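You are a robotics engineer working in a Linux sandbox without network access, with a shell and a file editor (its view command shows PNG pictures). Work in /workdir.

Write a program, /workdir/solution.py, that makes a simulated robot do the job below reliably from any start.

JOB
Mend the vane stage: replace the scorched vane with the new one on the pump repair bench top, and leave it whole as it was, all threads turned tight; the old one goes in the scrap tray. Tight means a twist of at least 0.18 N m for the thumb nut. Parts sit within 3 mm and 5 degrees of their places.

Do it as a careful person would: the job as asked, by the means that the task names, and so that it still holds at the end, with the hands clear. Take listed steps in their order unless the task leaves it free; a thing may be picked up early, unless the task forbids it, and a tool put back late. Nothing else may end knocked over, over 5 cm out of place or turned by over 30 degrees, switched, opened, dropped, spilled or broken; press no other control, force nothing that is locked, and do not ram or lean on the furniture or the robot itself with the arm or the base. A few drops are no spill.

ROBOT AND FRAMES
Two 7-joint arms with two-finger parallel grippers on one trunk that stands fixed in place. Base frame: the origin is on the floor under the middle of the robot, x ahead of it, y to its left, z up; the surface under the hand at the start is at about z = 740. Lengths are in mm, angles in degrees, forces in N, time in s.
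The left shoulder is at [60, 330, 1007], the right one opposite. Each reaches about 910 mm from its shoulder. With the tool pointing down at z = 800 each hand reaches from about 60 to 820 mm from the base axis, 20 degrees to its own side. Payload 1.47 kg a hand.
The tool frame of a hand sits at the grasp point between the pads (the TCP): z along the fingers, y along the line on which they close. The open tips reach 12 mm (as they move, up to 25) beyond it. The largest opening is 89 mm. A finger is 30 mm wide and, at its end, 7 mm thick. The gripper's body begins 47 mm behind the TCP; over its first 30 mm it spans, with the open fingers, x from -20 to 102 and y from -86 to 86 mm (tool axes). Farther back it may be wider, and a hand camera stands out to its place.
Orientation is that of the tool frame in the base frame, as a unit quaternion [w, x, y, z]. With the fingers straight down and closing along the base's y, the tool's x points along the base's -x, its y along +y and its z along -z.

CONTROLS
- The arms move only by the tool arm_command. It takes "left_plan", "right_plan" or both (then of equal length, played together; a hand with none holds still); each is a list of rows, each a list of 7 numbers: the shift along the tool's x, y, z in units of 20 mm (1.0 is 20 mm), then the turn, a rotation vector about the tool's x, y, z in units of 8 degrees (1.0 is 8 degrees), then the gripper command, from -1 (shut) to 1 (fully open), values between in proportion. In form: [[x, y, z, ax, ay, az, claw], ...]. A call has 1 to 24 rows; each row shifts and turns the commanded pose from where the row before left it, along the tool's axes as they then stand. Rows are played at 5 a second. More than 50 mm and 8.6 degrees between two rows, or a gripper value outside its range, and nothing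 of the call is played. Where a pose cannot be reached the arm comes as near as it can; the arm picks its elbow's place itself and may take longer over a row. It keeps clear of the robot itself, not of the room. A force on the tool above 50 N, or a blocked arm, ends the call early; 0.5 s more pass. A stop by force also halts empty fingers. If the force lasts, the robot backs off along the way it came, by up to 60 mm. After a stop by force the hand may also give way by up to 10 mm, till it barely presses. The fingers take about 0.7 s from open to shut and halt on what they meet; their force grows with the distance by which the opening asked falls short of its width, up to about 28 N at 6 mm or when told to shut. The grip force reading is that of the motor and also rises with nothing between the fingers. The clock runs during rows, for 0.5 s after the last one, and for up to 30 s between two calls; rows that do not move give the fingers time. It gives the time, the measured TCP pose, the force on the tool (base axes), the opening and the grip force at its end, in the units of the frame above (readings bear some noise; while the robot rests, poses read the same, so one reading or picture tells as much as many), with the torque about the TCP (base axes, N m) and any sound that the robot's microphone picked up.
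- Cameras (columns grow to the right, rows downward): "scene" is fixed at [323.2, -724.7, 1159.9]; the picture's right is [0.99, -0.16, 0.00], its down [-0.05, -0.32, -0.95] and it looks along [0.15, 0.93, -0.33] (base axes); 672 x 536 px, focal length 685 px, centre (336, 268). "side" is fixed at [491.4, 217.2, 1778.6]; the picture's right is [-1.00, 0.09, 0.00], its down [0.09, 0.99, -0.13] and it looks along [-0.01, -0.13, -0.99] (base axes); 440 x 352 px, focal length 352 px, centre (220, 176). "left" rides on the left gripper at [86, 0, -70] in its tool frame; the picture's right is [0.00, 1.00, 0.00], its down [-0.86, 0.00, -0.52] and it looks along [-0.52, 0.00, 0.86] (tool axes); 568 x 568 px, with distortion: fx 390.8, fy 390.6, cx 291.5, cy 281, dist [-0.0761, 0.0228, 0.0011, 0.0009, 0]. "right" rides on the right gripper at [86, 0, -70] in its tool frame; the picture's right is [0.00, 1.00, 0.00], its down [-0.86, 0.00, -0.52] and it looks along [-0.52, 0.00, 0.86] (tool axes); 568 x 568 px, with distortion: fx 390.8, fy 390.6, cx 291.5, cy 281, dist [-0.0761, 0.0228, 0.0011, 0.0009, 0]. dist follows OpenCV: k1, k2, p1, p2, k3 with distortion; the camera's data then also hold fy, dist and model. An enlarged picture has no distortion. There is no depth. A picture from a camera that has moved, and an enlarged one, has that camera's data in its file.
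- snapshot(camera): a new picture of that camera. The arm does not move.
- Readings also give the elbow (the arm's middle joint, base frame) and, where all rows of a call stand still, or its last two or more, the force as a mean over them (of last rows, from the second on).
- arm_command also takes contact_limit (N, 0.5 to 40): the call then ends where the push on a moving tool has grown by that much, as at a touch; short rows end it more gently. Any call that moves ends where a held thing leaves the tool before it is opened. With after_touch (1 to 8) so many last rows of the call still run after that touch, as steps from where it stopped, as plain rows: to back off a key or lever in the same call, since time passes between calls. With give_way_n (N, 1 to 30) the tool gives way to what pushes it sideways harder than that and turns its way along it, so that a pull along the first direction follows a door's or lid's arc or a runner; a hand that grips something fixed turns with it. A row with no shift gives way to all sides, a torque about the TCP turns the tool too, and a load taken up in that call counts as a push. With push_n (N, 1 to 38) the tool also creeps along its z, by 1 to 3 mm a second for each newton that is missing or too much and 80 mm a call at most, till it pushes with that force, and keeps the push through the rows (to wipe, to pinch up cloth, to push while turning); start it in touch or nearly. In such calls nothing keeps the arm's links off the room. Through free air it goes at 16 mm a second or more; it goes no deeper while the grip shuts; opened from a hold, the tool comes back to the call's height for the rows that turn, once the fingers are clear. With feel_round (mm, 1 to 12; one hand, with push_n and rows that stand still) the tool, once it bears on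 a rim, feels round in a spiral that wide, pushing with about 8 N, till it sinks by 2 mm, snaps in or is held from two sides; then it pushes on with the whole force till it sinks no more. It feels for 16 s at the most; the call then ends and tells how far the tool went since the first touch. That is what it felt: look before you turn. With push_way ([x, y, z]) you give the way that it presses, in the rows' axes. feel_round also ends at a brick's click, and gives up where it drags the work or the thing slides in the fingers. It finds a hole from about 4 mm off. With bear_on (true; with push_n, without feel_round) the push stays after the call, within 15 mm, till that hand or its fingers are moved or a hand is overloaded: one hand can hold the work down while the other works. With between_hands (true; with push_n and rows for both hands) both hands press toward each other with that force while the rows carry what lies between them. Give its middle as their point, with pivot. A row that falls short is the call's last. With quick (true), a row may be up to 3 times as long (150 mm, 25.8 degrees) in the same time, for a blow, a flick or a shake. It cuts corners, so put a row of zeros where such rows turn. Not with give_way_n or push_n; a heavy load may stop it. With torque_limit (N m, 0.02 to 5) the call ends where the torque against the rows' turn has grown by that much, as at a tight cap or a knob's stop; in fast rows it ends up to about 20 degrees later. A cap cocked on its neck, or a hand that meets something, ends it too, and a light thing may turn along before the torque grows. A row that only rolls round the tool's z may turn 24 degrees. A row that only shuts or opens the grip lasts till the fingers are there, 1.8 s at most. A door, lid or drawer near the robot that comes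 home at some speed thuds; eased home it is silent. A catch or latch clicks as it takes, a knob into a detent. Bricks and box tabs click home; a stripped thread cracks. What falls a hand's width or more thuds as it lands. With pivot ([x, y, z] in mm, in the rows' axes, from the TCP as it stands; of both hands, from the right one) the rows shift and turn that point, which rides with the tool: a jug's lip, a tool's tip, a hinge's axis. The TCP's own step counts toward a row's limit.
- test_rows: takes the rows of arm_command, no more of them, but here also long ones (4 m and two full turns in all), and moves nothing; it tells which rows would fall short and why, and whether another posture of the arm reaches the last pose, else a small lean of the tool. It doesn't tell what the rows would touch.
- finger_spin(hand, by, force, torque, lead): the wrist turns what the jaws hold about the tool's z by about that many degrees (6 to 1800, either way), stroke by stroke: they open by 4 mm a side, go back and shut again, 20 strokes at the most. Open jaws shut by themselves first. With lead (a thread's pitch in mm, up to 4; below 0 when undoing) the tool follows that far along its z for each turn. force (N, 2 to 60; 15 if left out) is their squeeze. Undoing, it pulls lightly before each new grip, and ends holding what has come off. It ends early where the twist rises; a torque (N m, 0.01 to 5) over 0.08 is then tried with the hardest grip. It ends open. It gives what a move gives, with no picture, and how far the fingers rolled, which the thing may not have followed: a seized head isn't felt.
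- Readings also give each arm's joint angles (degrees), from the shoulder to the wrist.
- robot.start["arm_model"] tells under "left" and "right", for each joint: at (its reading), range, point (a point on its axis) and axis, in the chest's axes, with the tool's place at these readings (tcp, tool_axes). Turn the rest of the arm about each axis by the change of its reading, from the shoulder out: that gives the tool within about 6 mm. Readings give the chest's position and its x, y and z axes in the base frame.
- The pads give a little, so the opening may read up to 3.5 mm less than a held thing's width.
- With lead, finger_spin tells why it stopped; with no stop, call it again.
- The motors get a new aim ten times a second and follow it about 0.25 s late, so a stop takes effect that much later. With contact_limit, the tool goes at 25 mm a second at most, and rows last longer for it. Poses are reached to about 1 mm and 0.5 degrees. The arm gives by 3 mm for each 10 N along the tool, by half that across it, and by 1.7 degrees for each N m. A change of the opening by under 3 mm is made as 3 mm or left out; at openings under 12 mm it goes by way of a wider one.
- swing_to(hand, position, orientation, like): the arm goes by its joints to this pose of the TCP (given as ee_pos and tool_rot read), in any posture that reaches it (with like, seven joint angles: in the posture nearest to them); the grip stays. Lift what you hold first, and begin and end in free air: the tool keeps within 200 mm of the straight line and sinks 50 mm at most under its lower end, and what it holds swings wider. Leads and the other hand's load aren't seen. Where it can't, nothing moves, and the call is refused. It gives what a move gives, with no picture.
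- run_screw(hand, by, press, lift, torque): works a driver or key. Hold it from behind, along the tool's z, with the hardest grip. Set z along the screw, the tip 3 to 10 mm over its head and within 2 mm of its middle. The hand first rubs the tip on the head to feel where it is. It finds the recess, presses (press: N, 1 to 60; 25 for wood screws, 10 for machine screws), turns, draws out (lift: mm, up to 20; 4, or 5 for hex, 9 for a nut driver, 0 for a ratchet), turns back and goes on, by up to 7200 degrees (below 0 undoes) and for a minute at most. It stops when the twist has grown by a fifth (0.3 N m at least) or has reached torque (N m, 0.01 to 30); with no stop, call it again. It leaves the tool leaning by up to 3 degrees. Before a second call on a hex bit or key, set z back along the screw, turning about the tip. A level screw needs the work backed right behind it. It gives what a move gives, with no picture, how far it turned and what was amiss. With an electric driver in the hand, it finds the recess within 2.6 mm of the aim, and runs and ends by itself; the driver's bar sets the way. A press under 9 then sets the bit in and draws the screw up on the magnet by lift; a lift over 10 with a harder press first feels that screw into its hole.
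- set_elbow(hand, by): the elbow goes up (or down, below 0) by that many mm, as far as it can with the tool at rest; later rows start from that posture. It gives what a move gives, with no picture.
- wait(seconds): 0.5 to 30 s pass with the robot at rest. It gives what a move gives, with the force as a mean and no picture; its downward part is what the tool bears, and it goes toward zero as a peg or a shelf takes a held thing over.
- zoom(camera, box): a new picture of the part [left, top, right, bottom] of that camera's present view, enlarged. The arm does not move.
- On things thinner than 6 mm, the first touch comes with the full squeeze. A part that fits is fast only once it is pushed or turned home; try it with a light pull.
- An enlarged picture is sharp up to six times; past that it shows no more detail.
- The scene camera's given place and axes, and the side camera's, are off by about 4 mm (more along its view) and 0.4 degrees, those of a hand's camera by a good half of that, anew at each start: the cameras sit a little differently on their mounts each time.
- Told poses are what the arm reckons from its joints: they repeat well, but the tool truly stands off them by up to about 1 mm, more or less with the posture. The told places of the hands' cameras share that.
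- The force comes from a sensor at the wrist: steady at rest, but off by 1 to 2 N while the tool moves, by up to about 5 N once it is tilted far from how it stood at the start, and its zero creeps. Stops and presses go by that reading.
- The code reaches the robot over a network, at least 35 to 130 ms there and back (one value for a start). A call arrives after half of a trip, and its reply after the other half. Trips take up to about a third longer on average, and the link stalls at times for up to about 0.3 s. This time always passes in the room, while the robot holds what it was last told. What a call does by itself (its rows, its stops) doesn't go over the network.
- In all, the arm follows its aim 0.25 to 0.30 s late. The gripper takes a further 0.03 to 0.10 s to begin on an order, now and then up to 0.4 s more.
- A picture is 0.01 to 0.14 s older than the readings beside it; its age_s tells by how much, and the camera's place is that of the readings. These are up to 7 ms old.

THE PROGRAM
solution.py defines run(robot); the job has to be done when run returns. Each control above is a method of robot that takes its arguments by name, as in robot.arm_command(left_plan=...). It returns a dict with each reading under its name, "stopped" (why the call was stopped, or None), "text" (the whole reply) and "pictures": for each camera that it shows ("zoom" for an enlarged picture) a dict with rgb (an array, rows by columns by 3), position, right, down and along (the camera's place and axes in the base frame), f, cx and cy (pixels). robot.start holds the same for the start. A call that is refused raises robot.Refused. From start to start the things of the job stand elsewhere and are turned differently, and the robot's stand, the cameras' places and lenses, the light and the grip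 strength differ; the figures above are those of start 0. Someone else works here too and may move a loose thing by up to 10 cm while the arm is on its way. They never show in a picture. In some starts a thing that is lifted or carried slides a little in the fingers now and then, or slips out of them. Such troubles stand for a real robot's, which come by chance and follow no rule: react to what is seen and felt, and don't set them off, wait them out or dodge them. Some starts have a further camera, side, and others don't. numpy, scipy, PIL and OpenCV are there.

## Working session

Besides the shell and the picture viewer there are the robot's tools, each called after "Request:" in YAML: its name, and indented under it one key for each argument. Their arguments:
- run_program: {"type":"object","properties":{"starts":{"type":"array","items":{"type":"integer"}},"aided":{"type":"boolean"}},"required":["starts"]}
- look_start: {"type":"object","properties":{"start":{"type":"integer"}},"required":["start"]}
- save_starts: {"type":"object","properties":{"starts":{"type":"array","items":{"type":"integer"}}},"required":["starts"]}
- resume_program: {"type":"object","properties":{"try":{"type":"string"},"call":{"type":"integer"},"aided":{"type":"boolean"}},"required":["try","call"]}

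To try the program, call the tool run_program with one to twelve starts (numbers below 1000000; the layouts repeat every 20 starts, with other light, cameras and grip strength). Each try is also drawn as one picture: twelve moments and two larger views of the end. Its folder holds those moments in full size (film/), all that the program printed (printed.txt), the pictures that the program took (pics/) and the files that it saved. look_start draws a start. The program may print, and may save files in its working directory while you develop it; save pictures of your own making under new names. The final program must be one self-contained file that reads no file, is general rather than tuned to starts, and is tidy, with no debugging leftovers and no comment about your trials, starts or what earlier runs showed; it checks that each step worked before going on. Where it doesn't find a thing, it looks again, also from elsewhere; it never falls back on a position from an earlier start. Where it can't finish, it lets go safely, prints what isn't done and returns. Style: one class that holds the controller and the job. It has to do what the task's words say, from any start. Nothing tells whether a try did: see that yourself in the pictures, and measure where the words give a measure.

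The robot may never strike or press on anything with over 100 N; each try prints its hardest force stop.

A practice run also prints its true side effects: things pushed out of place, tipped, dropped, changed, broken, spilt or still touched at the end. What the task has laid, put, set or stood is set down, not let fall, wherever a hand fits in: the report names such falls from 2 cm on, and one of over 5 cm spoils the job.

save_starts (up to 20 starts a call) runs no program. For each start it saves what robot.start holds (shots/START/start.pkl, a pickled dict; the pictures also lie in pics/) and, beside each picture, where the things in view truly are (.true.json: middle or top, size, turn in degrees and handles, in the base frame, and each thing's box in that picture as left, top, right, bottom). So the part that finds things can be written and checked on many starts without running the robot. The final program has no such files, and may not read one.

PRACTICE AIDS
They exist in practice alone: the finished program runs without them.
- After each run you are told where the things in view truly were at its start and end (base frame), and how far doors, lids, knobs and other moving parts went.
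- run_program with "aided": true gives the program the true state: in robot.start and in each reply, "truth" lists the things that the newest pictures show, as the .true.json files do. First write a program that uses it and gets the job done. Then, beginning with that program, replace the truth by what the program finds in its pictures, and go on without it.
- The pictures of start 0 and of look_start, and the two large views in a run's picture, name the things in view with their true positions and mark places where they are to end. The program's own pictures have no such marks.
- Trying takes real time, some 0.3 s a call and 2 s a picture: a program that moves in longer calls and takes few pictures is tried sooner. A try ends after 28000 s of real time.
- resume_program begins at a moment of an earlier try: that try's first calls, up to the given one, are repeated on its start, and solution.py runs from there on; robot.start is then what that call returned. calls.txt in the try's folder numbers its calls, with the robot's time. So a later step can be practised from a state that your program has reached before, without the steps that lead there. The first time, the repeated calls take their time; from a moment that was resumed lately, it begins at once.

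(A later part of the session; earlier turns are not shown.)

```bash
cd /workdir; grep -n "DROPPED new" -A75 runs/043_start58/log.txt | grep -v -E "likely|> seek|> recover|release|lift =" | cut -c1-215 | head -56
```

```text
113: 503.1   ! DROPPED new vane d232 at rel [  7.6  -49.84 101.82]
114- 503.1  ! into_slot Lost 
115- 506.5  vane_at new vane <446.8 -72.3 786.4 y90.1> = None q0.29 s-1.00
119- 543.7    pose_in (v50,v51,v52,v53) new vane [ 460.4  -148.14  754.4 ] = <462.1 -161.2 748.4 y88.4 t0.3,53.8> q0.97 s-1.00
120- 543.7   > pick_up right new vane
121- 543.7    best_hold new vane = (grip6,<462.1 -134.3 783.7 y-90.9 t-0.0,-40.5>) 
122- 561.5    UNWIND [-83.5, -53.4, 112.3, 100.2, 9.8, 80.7, 115.7] -> [79.8, 25.7, -43.3, 88.1, -18.3, 99.9, 126.9] <461.8 -103.0 1020.2 y-90.8 t0.1,-40.3>
123- 566.6    feel_to <462.1 -102.5 815.5 y-90.9 t-0.0,-40.5> = 31.98  at <463.8 -102.3 847.5 y-90.9 t0.1,-40.4> F [0.8, 0.1, 1.3] w 15.5
124- 566.6   pick_up = False 
125- 575.4  vane_at new vane <446.8 -72.3 786.4 y90.1> = None q0.26 s-1.00
128- 583.1    UNWIND [120.2, -58.9, -68.8, 121.9, -53.0, 89.7, -85.2] -> [26.0, -9.4, -0.5, 126.4, -0.3, 63.3, -127.4] <438.1 -150.2 970.5 y153.1 t-0.3,-0.3>
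130- 615.6    pose_in (v59,v60,v61,v62) new vane [ 462.13 -152.22  746.4 ] = <461.9 -161.1 748.4 y89.3 t0.3,53.7> q0.98 s-1.00
131- 615.6   > pick_up right new vane
132- 615.6    best_hold new vane = (grip6,<462.0 -134.2 783.7 y-90.5 t-0.2,-40.5>) 
133- 630.9    feel_to <462.2 -102.4 815.5 y-90.5 t-0.2,-40.5> = 32.22  at <464.0 -102.4 847.7 y-90.6 t0.2,-40.3> F [1.0, 0.0, 1.3] w 15.8
134- 630.9   pick_up = False 
135- 643.3   UNWIND [-5.2, 24.7, 21.7, 107.6, -147.4, -45.8, 81.8] -> [43.0, -13.5, -20.8, 128.4, 31.1, 55.4, -83.4] <445.7 -79.9 1021.0 y89.4 t-0.1,30.7>
136- 647.0  vane_at new vane <446.8 -72.3 786.4 y90.1> = None q0.33 s-1.00
140- 683.9    pose_in (v68,v69,v70,v71) new vane [ 461.94 -152.06  746.4 ] = <461.9 -161.0 748.1 y88.5 t0.4,53.7> q0.89 s-1.00
141- 683.9   > pick_up right new vane
142- 683.9    > draw_out right new vane
143- 698.3     feel_to <469.4 -144.7 780.1 y20.0 t4.7,1.7> = 19.92  at <470.9 -144.0 800.0 y20.4 t4.5,2.0> F [-0.9, -1.0, 2.6] w 0.0
144- 700.5     feel_to <467.7 -145.4 839.9 y20.4 t4.5,2.0> = -0.27  at <467.4 -145.3 840.1 y20.3 t4.6,1.9> F [0.2, 0.0, 0.6] w 0.0
145- 700.5   pick_up = False 
146- 705.9  vane_at new vane <446.8 -72.3 786.4 y90.1> = None q0.31 s-1.00
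150- 742.7    pose_in (v77,v78,v79,v80) new vane [ 461.92 -152.01  746.4 ] = <462.0 -161.0 748.4 y88.7 t0.3,53.7> q0.96 s-1.00
151- 742.7   > pick_up right new vane
152- 742.7    best_hold new vane = (grip6,<462.0 -134.2 783.7 y-90.8 t-0.1,-40.5>) 
153- 758.0    feel_to <462.1 -102.3 815.5 y-90.8 t-0.1,-40.5> = 38.86  at <462.0 -103.1 854.4 y-90.6 t-0.1,-40.7> F [0.1, -0.8, 1.5] w 15.5
154- 758.0   pick_up = False 
155- 770.6   UNWIND [-18.0, 28.2, 38.9, 106.8, -158.2, -42.6, 91.0] -> [41.8, -13.4, -20.0, 128.5, 31.9, 55.2, -84.9] <446.9 -80.3 1020.5 y90.3 t0.0,31.1>
156- 774.4  vane_at new vane <446.8 -72.3 786.4 y90.1> = None q0.29 s-1.00
160- 811.6    pose_in (v86,v87,v88,v89) new vane [ 461.99 -152.03  746.4 ] = <461.8 -161.1 748.6 y89.5 t0.2,53.7> q0.96 s-1.00
161- 811.6   > pick_up right new vane
162- 811.6    best_hold new vane = (grip6,<461.9 -134.2 783.9 y-90.3 t-0.1,-40.5>) 
163- 826.7    feel_to <461.9 -102.4 815.7 y-90.3 t-0.1,-40.5> = 39.07  at <462.1 -102.8 854.8 y-90.7 t-0.2,-40.3> F [0.1, -0.2, 1.0] w 16.5
164- 826.7   pick_up = False 
165- 840.2   UNWIND [-0.5, 24.1, 14.9, 108.3, -142.7, -47.0, 77.0] -> [43.9, -13.7, -21.9, 128.8, 31.3, 55.0, -84.2] <445.8 -80.9 1019.6 y90.0 t-0.1,31.2>
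166- 844.0  vane_at new vane <446.8 -72.3 786.4 y90.1> = None q0.36 s-1.00
170- 880.7    pose_in (v95,v96,v97,v98) new vane [ 461.84 -152.1   746.4 ] = <462.0 -161.2 748.2 y87.6 t0.3,53.7> q0.89 s-1.00
171- 880.7   > pick_up right new vane
172- 880.7    > draw_out right new vane
173- 895.1     feel_to <469.5 -144.9 780.3 y20.0 t4.7,1.7> = 20.16  at <471.2 -144.2 800.4 y20.0 t4.7,1.9> F [-0.5, -0.4, -0.1] w 0.0
174- 897.3     feel_to <467.9 -145.5 840.2 y20.0 t4.7,1.9> = -0.11  at <467.4 -146.0 840.3 y19.9 t4.9,1.8> F [-0.1, -0.7, -0.1] w 0.0
175- 897.3   pick_up = False 
176- 902.7  vane_at new vane <446.8 -72.3 786.4 y90.1> = None q0.29 s-1.00
180- 939.8    pose_in (v104,v105,v106,v107) new vane [ 462.04 -152.17  746.4 ] = <462.0 -161.0 748.5 y89.3 t0.3,53.7> q0.97 s-1.00
181- 939.8   > pick_up right new vane
182- 939.8    best_hold new vane = (grip6,<462.1 -134.1 783.8 y-90.5 t-0.1,-40.5>) 
183- 954.8    feel_to <462.2 -102.3 815.6 y-90.5 t-0.1,-40.5> = 38.70  at <462.1 -103.1 854.3 y-90.5 t0.0,-40.6> F [-0.5, -1.1, 1.3] w 16.5
184- 954.8   pick_up = False 
185- 967.1   UNWIND [-3.9, 24.6, 19.9, 107.8, -146.1, -45.8, 80.5] -> [43.3, -13.6, -21.3, 128.9, 31.6, 54.8, -84.4] <446.6 -80.7 1019.4 y90.1 t0.2,31.2>
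186- 970.9  vane_at new vane <446.8 -72.3 786.4 y90.1> = None q0.36 s-1.00
```

```bash
cd /workdir && wc -l dev/*.py && sed -n 1,420p dev/p2_job.py
```

```text
    74 dev/base.py
    56 dev/core.py
    30 dev/dims.py
    13 dev/e1.py
    11 dev/e2.py
    69 dev/e3.py
     8 dev/e4.py
    34 dev/e5.py
    17 dev/e6.py
     9 dev/e7.py
    27 dev/e8.py
     7 dev/ed.py
  1695 dev/final.py
    16 dev/lay.py
    11 dev/lv.py
    16 dev/mos.py
   375 dev/p1_vision.py
  1320 dev/p2_job.py
   122 dev/p3_log.py
     5 dev/t1.py
     6 dev/t2.py
    25 dev/t3.py
    20 dev/t4.py
    26 dev/t5.py
    34 dev/t6.py
    41 dev/t7.py
    32 dev/t8.py
    26 dev/t_cal.py
    12 dev/t_start.py
    25 dev/tv.py
    29 dev/vis.py
  4191 total

# A block is an upright box with round corners: half length, half width, bottom, top, corner radius.
STAGE_BLOCKS = [(85, 60, 0, 6, 0), (38, 38, 0, 46, 38), (68, 45, 40, 46, 22), (30, 24, 46, 75, 20)]
STUD_BLOCK = (5, 5, 46, 95, 5)
TRAY_BLOCK = (66, 51, 0, 26, 8)
HOLDER_BLOCKS = [(46, 20, 0, 5, 0), (14, 8, 0, 14, 0)]
LEAFLET = 97        # the leaflet stands at least this far behind the stage,
LEAFLET_STEPS = [(0, 40), (15, 100), (35, 160), (55, 270)]      # and leans back


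def outside(block, points):
    """How far points lie outside a block: sideways, and above or below it."""
    half_length, half_width, bottom, top, radius = block
    flat = abs(points[..., :2]) - (half_length - radius, half_width - radius)
    side = np.linalg.norm(np.maximum(flat, 0), axis=-1) + np.minimum(flat.max(axis=-1), 0) - radius
    return side, np.maximum(bottom - points[..., 2], points[..., 2] - top)


def gripper(opening):
    """Points on the outside of the fingers, the gripper, its camera and the wrist, in the tool's frame."""
    half, tip = opening / 2, finger_length(opening)
    width = np.linspace(-15, 15, 5)
    return np.vstack([box_corners(width, (-half - 7, -half, half, half + 7), (tip, tip - 6)),
                      box_corners(width, (-half - 10, -half, half, half + 10), np.arange(tip - 12, tip - 31, -6)),
                      box_corners((-15, 15), (-half - 22, half + 22), (tip - 45,)),
                      box_corners((-20, 20), np.linspace(-half - 42, half + 42, 7), (-47,)),
                      box_corners((50, 76, 102), (-22, 0, 22), (-47,)),
                      box_corners((-40, 0, 40), (-55, 0, 55), (-90, -150))])


def sloped(pitch, roll=0.0):
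    """The way down in the frame of a tool whose camera side is raised by a pitch."""
    pitch, roll = np.radians([pitch, roll])
    return np.array([-np.sin(pitch) * np.cos(roll), np.sin(roll), np.cos(pitch) * np.cos(roll)])


def hanging(down, yaw):
    """The tool at the origin with this way down, and with its camera side turned to a yaw."""
    tool = DOWN @ nudge(np.r_[0, 0, 0, Rotation.align_vectors([(0, 0, 1)], [down])[0].as_rotvec(degrees=True)])
    return frame(yaw=yaw - yaw_of(tool)) @ tool


def corner_hold(x, z, yaw, pitch):
    """The pose of a pitched tool that has the lowest corner of its shut pads at this place."""
    return frame(x, 0, z, yaw) @ DOWN @ nudge([0, 0, 0, 0, pitch, 0]) @ frame(15, 0, -finger_length(6))


# Upright fingers jam between the rotor and the stud, so a vane is held with a corner of the pads.
VANE_HOLDS = (corner_hold(-7.5, 22.4, 0, 33), corner_hold(-3.7, 22.2, 180, 45))
SHOULDER = {"left": (60, 330), "right": (60, -330)}
SHOULDER_HEIGHT, UPPER_ARM, FOREARM = 1007.0, 298.0, 351.0
REACH = 680.0       # from a shoulder, with the tool pointing down
TRUNK = 250.0       # the wrist needs this much room ahead of the robot's middle
BENCH = 740.0       # rough height of the bench top; a touch on the stage gives the exact one
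LOOSE = 30.0        # height of the loose things, which may be anywhere on the bench
STUD_TOP = 95.0
PITCH = 1.0
THREAD = 6.0        # how far a nut rises till it is free
STROKE = 238.0      # one turn of the wrist on a nut
TIGHT = 0.30        # twist aimed for, in N m
TILTS = (-30, 60)   # how far the camera side of the tool can be lowered and raised over the bench
TRIES = 12


@dataclass
class Grip:
    """Two opposite faces of a part."""
    pose: np.ndarray    # in the middle between them, with y across
    width: float
    half: tuple         # of a face, along x and z

    @property
    def opening(self):
        return min(self.width + 10, 89)


@dataclass(eq=False)
class Part:
    name: str
    colour: str
    edges: np.ndarray   # those seen from above while it stands upright
    rims: np.ndarray    # all of them
    face: np.ndarray    # points that show its colour from above
    blocks: list
    grips: list         # the first is for the upright part
    hold: np.ndarray    # pose of the TCP on the upright part
    opening: float      # of the fingers that come for it
    period: int         # the turn after which it is the same again
    totter: float       # the lean from which it falls back on its foot
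    seat: np.ndarray    # its place in the stage's frame
    either_way_up: bool = True
    pose: np.ndarray = None     # where it was last seen or left
    lost: bool = False          # it has fallen from there

    @property
    def size(self):
        return max(block[0] for block in self.blocks)

    @property
    def middle(self):
        return np.array([0, 0, self.blocks[0][3] / 2])


def nut(side):
    face = np.vstack([arc(0, 0, 14, 8), arc(0, 0, 9, 12.5), arc(0, 0, 4, 12.5)])[:, :3]
    grips = [Grip(frame(z=7, yaw=yaw), 25.4, (3, 7)) for yaw in range(0, 180, 15)]
    return Part("thumb nut", "yellow", NUT_EDGES, NUT_RIMS, face, [(13, 13, 0, 14, 13)],
                grips + [Grip(nudge([0, 0, 7, 90, 0, 0]), 14, (8, 8))],
                frame(z=27.5) @ DOWN, 36, 15, 35, frame(side * STUD, 0, 83))


def cover():
    grips = [Grip(frame(z=17, yaw=yaw), 25, (3, 7)) for yaw in range(0, 180, 30)]
    grips += [Grip(frame(z=3.5, yaw=yaw), 77.5, (3, 3.5)) for yaw in (-36, -18, 0, 18, 36)]
    return Part("end cover", "white", COVER_EDGES, COVER_RIMS, arc(0, 0, 7, 30)[:, :3],
                [(39, 39, 0, 7, 39), (61, 11, 0, 7, 11), (13, 13, 7, 24, 13)], grips,
                frame(z=35) @ DOWN, 44, 180, 70, frame(z=76), either_way_up=False)


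def ring():
    grips = [Grip(frame(z=15, yaw=yaw), 78, (3, 15)) for yaw in (0, -18, 18, -36, 36)]
    return Part("stator ring", "red", RING_EDGES, RING_RIMS, arc(0, 0, 30, 35.5)[:, :3],
                [(39, 39, 0, 30, 39), (61, 11, 0, 30, 11)], grips,
                frame(z=26) @ DOWN, 89, 180, 40, frame(z=46))


def vane(name, colour, rims):
    grips = [Grip(frame(z=14.5), 6, (9, 14.5)), Grip(frame(z=14.5, yaw=90), 18, (3, 14.5)),
             Grip(nudge([0, 0, 14.5, 90, 0, 0]), 29, (9, 3))]
    return Part(name, colour, VANE_EDGES, rims, box_corners((-6, -3, 0, 3, 6), (-1, 1), (29,)),
                [(9, 3, 0, 29, 0)], grips, VANE_HOLDS[0], 20, 180, 6, frame(-21.4, 0, 46))


class Unfinished(Exception):
    """The job cannot go on."""


class Lost(Exception):
    """The part that was carried has left the fingers."""


class VaneJob:
    """Controls both arms and mends the vane stage."""

    def __init__(self, robot):
        self.robot = robot
        self.state = robot.start
        self.aim = {hand: self.tool(hand) for hand in SHOULDER}
        self.claw = {hand: 1.0 for hand in SHOULDER}
        self.mount = {hand: np.eye(4) for hand in SHOULDER}
        self.pad_offset = dict.fromkeys(SHOULDER, 0.0)      # of the middle between the pads, along the tool's y
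        self.stages = {hand: frame(520, 0, BENCH, 90) for hand in SHOULDER}     # as each hand reckons it
        self.hand = "right"     # the hand at work
        self.held = None        # the part in that hand,
        self.grasp = None       # its pose in the tool's frame
        self.width = None       # and its width between the pads
        self.tray = None
        self.holder = None
        self.astray = None      # the part that was last searched for
        self.failed_holds = []
        self.first_tools = dict(self.aim)
        self.first_views = {hand: View(robot.start["pictures"][hand], np.eye(4), self.tool(hand), 89)
                            for hand in SHOULDER}
        self.nuts, self.cover, self.ring = [nut(-1), nut(1)], cover(), ring()
        self.old = vane("scorched vane", "dark", np.vstack([VANE_RIMS, SCORE_LINES]))
        self.new = vane("new vane", "orange", VANE_RIMS)

    # Readings

    def reading(self, name):
        return self.state[f"{self.hand}_{name}"]

    def tool(self, hand=None):
        hand = hand or self.hand
        pose = frame(*self.state[hand + "_ee_pos"])
        pose[:3, :3] = Rotation.from_quat(np.roll(self.state[hand + "_tool_rot"], -1)).as_matrix()
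        return pose

    @property
    def stage(self):
        return self.stages[self.hand]

    @property
    def bench(self):
        return self.stage[2, 3]

    def bearing(self, pose):
        """The direction of a pose from the shoulder: a tool with this yaw has its wrist in mid range."""
        x, y = pose[:2, 3] - SHOULDER[self.hand]
        return float(np.degrees(np.arctan2(y, x)))

    def wind(self, pose):
        """How far the wrist is turned from mid range with the tool in this pose."""
        lean = 20 if self.hand == "right" else -20
        return wrap(yaw_of(pose) - self.bearing(pose) - lean) + lean

    def wrist_bend(self, tool):
        """How far the tool points below the line of the forearm, as a sine. At 0 the wrist flips over."""
        wrist = apply(tool, (0, 0, -247)) - (*SHOULDER[self.hand], SHOULDER_HEIGHT)
        outward = wrist[:2] / np.linalg.norm(wrist[:2])
        reach = np.linalg.norm(wrist[:2]) + 76 * tool[2, 2]
        span = np.hypot(reach, wrist[2])
        fold = np.arccos(np.clip((FOREARM ** 2 + span ** 2 - UPPER_ARM ** 2) / (2 * FOREARM * span), -1, 1))
        slope = np.arctan2(wrist[2], reach) - fold - np.radians(13)
        return float(tool[:3, 2] @ np.r_[np.sin(slope) * outward, -np.cos(slope)])

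    def strain(self, tool):
        """How awkward a pose of the tool is for the arm."""
        outward = (tool[:2, 3] - SHOULDER[self.hand]) / np.linalg.norm(tool[:2, 3] - SHOULDER[self.hand])
        slant = tool[:2, 2] @ outward
        wrist, wind = apply(tool, (0, 0, -240)), abs(self.wind(tool))
        reach = np.linalg.norm(wrist[:2] - SHOULDER[self.hand])
        return (0.02 * wind + 0.5 * max(wind - 125, 0) + 0.3 * max(reach - REACH, 300 - reach, TRUNK - wrist[0], 0)
                + 60 * max(abs(slant) - 0.5, 0) + 80 * max(0.3 - self.wrist_bend(tool), 0))

    def look(self, at=None, radius=0):
        """A picture from the hand's camera at rest, enlarged to a radius around a point if one is given."""
        self.state = self.robot.wait(seconds=0.5)
        if at is None:
            picture = self.robot.snapshot(camera=self.hand)["pictures"][self.hand]
        else:
            whole, tool = self.first_views[self.hand], self.first_tools[self.hand]
            at = apply(tool @ np.linalg.inv(self.tool()), at)
            size = len(whole.rgb)
            half = min(radius * whole.focal[0] / np.linalg.norm(at - whole.pose[:3, 3]), size / 2)
            middle = np.clip(whole.project(at), half, size - half)
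            box = [int(value) for value in np.r_[middle - half, middle + half]]
            picture = self.robot.zoom(camera=self.hand, box=box)["pictures"]["zoom"]
        return View(picture, self.mount[self.hand], self.tool(), self.reading("grip_width"))

    # What stands where

    def blocks(self, but=None):
        """The known things but for one part, as poses with their blocks."""
        blocks = [(self.stage, block) for block in STAGE_BLOCKS]
        blocks += [(self.stage @ frame(side * STUD), STUD_BLOCK) for side in (-1, 1)]
        blocks += [(self.tray, TRAY_BLOCK)] + [(self.holder, block) for block in HOLDER_BLOCKS]
        parts = [part for part in (*self.nuts, self.cover, self.ring, self.new, self.old) if part.pose is not None]
        blocks += [(part.pose, block) for part in parts if part is not but for block in part.blocks]
        foot = max([self.stage[0, 3] + LEAFLET] + [apply(part.pose, part.middle)[0] + 40 for part in parts
                                                   if part is self.astray])
        nook, edge = (0, 0) if self.tray is None else self.tray[:2, 3] + (60, -75)      # no leaflet by the tray
        blocks += [(frame(front + back + 200, edge + side * 500, self.bench), (200, 500, 0, top, 0))
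                   for side, front in ((-1, foot), (1, max(foot, nook))) for back, top in LEAFLET_STEPS]
        return [(pose, block) for pose, block in blocks if pose is not None]

    def room(self, points, but=None):
        """The distance from each point to the nearest of the known things; below 0 within one."""
        room = np.full(points.shape[:-1], np.inf)
        for pose, block in self.blocks(but):
            side, over = outside(block, apply(np.linalg.inv(pose), points))
            room = np.minimum(room, np.hypot(side.clip(0), over.clip(0)) + np.maximum(side, over).clip(None, 0))
        return room

    def floor(self, points, margin, but=None):
        """The height of the highest thing within a margin of each point, as seen from above."""
        floor = np.full(points.shape[:-1], self.bench)
        for pose, block in self.blocks(but):
            side, _ = outside(block, apply(np.linalg.inv(frame(*pose[:3, 3], yaw_of(pose))), points))
            floor = np.where(side < margin, np.maximum(floor, pose[2, 3] + block[3]), floor)
        return floor

    def load(self):
        """Points on the held part, in the tool's frame."""
        return apply(self.grasp, self.held.rims[::3, :3]) if self.held else np.zeros((0, 3))

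    # Motion

    def play(self, rows, **limits):
        """Play rows of shift and turn. Tells whether they ran to their end."""
        for first in range(0, len(rows), 24):
            plan = [[float(value) for value in row] for row in rows[first:first + 24]]
            self.state = self.robot.arm_command(**{self.hand + "_plan": plan}, **limits)
            if self.state["stopped"]:
                self.aim[self.hand] = self.tool()
            if self.held and self.reading("grip_width") < self.width - 4.5:
                self.held.pose, self.held.lost, self.held = self.tool() @ self.grasp, True, None
                raise Lost
            if self.state["stopped"]:
                return False
        return True

    def way_to(self, target, pace=30):
        """Poses along a straight line, turning the way which keeps the wrist in its range."""
        start = self.aim[self.hand]
        swing = self.wind(target) + self.bearing(target) - self.wind(start) - self.bearing(start)
        rest = step_of(between(frame(yaw=swing) @ start, target))[3:]
        shift = target[:3, 3] - start[:3, 3]
        turn = abs(swing) + np.linalg.norm(rest)
        count = int(np.ceil(max(np.linalg.norm(shift) / pace, turn / 8.2, 1)))
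        poses = []
        for share in np.linspace(0, 1, count + 1):
            pose = frame(yaw=swing * share) @ start @ nudge(np.r_[0, 0, 0, rest * share])
            pose[:3, 3] = start[:3, 3] + shift * share
            poses.append(pose)
        return poses

    def rows_to(self, target):
        poses = self.way_to(target, 40)
        self.aim[self.hand] = target
        return [self.row(step_of(between(a, b))) for a, b in zip(poses, poses[1:])]

    def rows_round(self, angle, rise=0.0):
        """Rows that only roll the tool, anticlockwise as seen from above."""
        count = int(np.ceil(abs(angle) / 23.9))
        step = np.array([0, 0, -rise, 0, 0, -angle])
        self.aim[self.hand] = self.aim[self.hand] @ nudge(step)
        return [self.row(step / count) for _ in range(count)]

    def rows_grip(self, opening):
        self.claw[self.hand] = float(np.clip(2 * opening / 89 - 1, -1, 1))
        return [self.row(np.zeros(6))]

    def rows_true(self):
        """A row that makes up for most of what the tool stands off its aim."""
        aim = self.aim[self.hand]
        return [self.row(np.r_[0.7 * (aim[:3, 3] - self.tool()[:3, 3]) @ aim[:3, :3], 0, 0, 0])]

    def row(self, step):
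        return np.r_[step[:3] / 20, step[3:] / 8, self.claw[self.hand]]

    def grip(self, opening):
        self.play(self.rows_grip(opening))

    def move(self, target, **limits):
        return self.play(self.rows_to(target), **limits)

    def rise(self, by):
        return self.move(frame(z=by) @ self.aim[self.hand])

    def miss(self):
        """How far the tool stands off its aim. The arm moves in steps of about a millimetre."""
        off = self.tool()[:3, 3] - self.aim[self.hand][:3, 3]
        return float(np.linalg.norm(off * (1, 1, 0.5)))

    def settle(self, target):
        """Go to a pose close by, and correct what the arm leaves over."""
        self.move(target)
        for _ in range(3):
            if self.miss() < 0.65 or np.linalg.norm(self.reading("ft_force")) > 6:
                break
            self.play(self.rows_true())

    def go_over(self, target):
        """Go over what is in the way to a pose, or to the lowest free one above it. Tells whether the arm got there.

        A part is carried no higher than the way asks for.
        """
        start, way = self.aim[self.hand], np.array(self.way_to(target))
        points = apply(way, np.vstack([gripper(self.reading("grip_width")), self.load()]))
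        floor = np.maximum(self.floor(points, 14, self.held), self.bench + LOOSE) + 7
        free = way[:, 2, 3] + (floor - points[..., 2]).max(axis=1)
        wish = np.full(len(way), min(start[2, 3], target[2, 3])) if self.held else way[:, 2, 3]
        heights = np.max([wish, free, np.r_[free[1:], free[-1]], np.r_[free[0], free[:-1]]], axis=0)
        heights[0] = max(heights[0], start[2, 3])
        end = at_height(target, max(target[2, 3], free[-1]))
        rows = [row for pose in [*map(at_height, way, heights), end] for row in self.rows_to(pose)]
        arrived = self.play([row for row in rows if abs(row[:6]).max() > 1e-4])
        off = step_of(between(self.tool(), end))
        if not arrived or np.linalg.norm(off[:3]) > 4 or np.linalg.norm(off[3:]) > 3:
            self.aim[self.hand] = self.tool()
            return False
        return True

    def unwind(self, slack=80):
        """If the upper arm has gone round the shoulder or the wrist has flipped, rise and swing the arm back."""
        side, joints = -np.sign(SHOULDER[self.hand][1]), self.reading("joint angles")
        if abs(joints[0] - side * self.bearing(self.tool())) < slack and joints[5] > 0:
            return False
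        for x, y in ((0, 0), (-60, -60 * side), (-60, 60 * side)):
            if self.tool()[2, 3] < self.bench + 200:
                self.go_over(frame(x, y) @ at_height(self.aim[self.hand], self.bench + 280))
        tool = self.tool()
        turn = np.roll(Rotation.from_matrix(tool[:3, :3]).as_quat(), 1)
        like = np.array([side * self.bearing(tool), 20, 0, 110, 0, 50, -side * self.wind(tool)])
        with suppress(self.robot.Refused):
            if tool[2, 3] > self.bench + 200:
                self.state = self.robot.swing_to(hand=self.hand, position=tool[:3, 3].tolist(),
                                                 orientation=turn.tolist(), like=like.tolist())
        self.aim[self.hand] = self.tool()
        return True

    def travel(self, target):
        """Go over what is in the way to a pose, and see that the arm has a good posture there."""
        if not self.held:
            self.unwind()
        arrived = self.go_over(target)
        if not (arrived and self.held) and self.unwind(80 if arrived else 25):
            arrived = self.go_over(target)
        return arrived

    def feel_to(self, target, force=5):
        """Go to a pose or to a touch. Tells how far short of the pose the tool has stayed."""
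        way = target[:3, 3] - self.tool()[:3, 3]
        way /= np.linalg.norm(way)
        for _ in range(3):
            before = self.tool()[:3, 3]
            if self.move(target, contact_limit=force) or (self.tool()[:3, 3] - before) @ way < 1:
                break
        return float((target[:3, 3] - self.tool()[:3, 3]) @ way)

    def use(self, hand):
        """Go on with this hand, with the other one out of the way."""
        if hand != self.hand:
            self.rest()
            self.hand = hand

    def rest_pose(self, hand):
        side = np.sign(SHOULDER[hand][1])
        out = np.clip(side * self.stage[1, 3] + 460, 360, 500)
        return frame(350, side * out, self.bench + 330, -side * 90) @ DOWN

    def within_reach(self, pose, hand):
        """Whether a hand gets to a pose well, and clear of the other one at rest."""
        other = "left" if hand == "right" else "right"
        return np.linalg.norm(pose[:2, 3] - SHOULDER[hand]) < REACH and gap(pose, self.rest_pose(other)) > 230

    def use_for(self, pose, hand):
        """Go on with this hand, or with the nearer one if a pose is out of its reach."""
        nearer = min(SHOULDER, key=lambda name: np.linalg.norm(pose[:2, 3] - SHOULDER[name]))
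```

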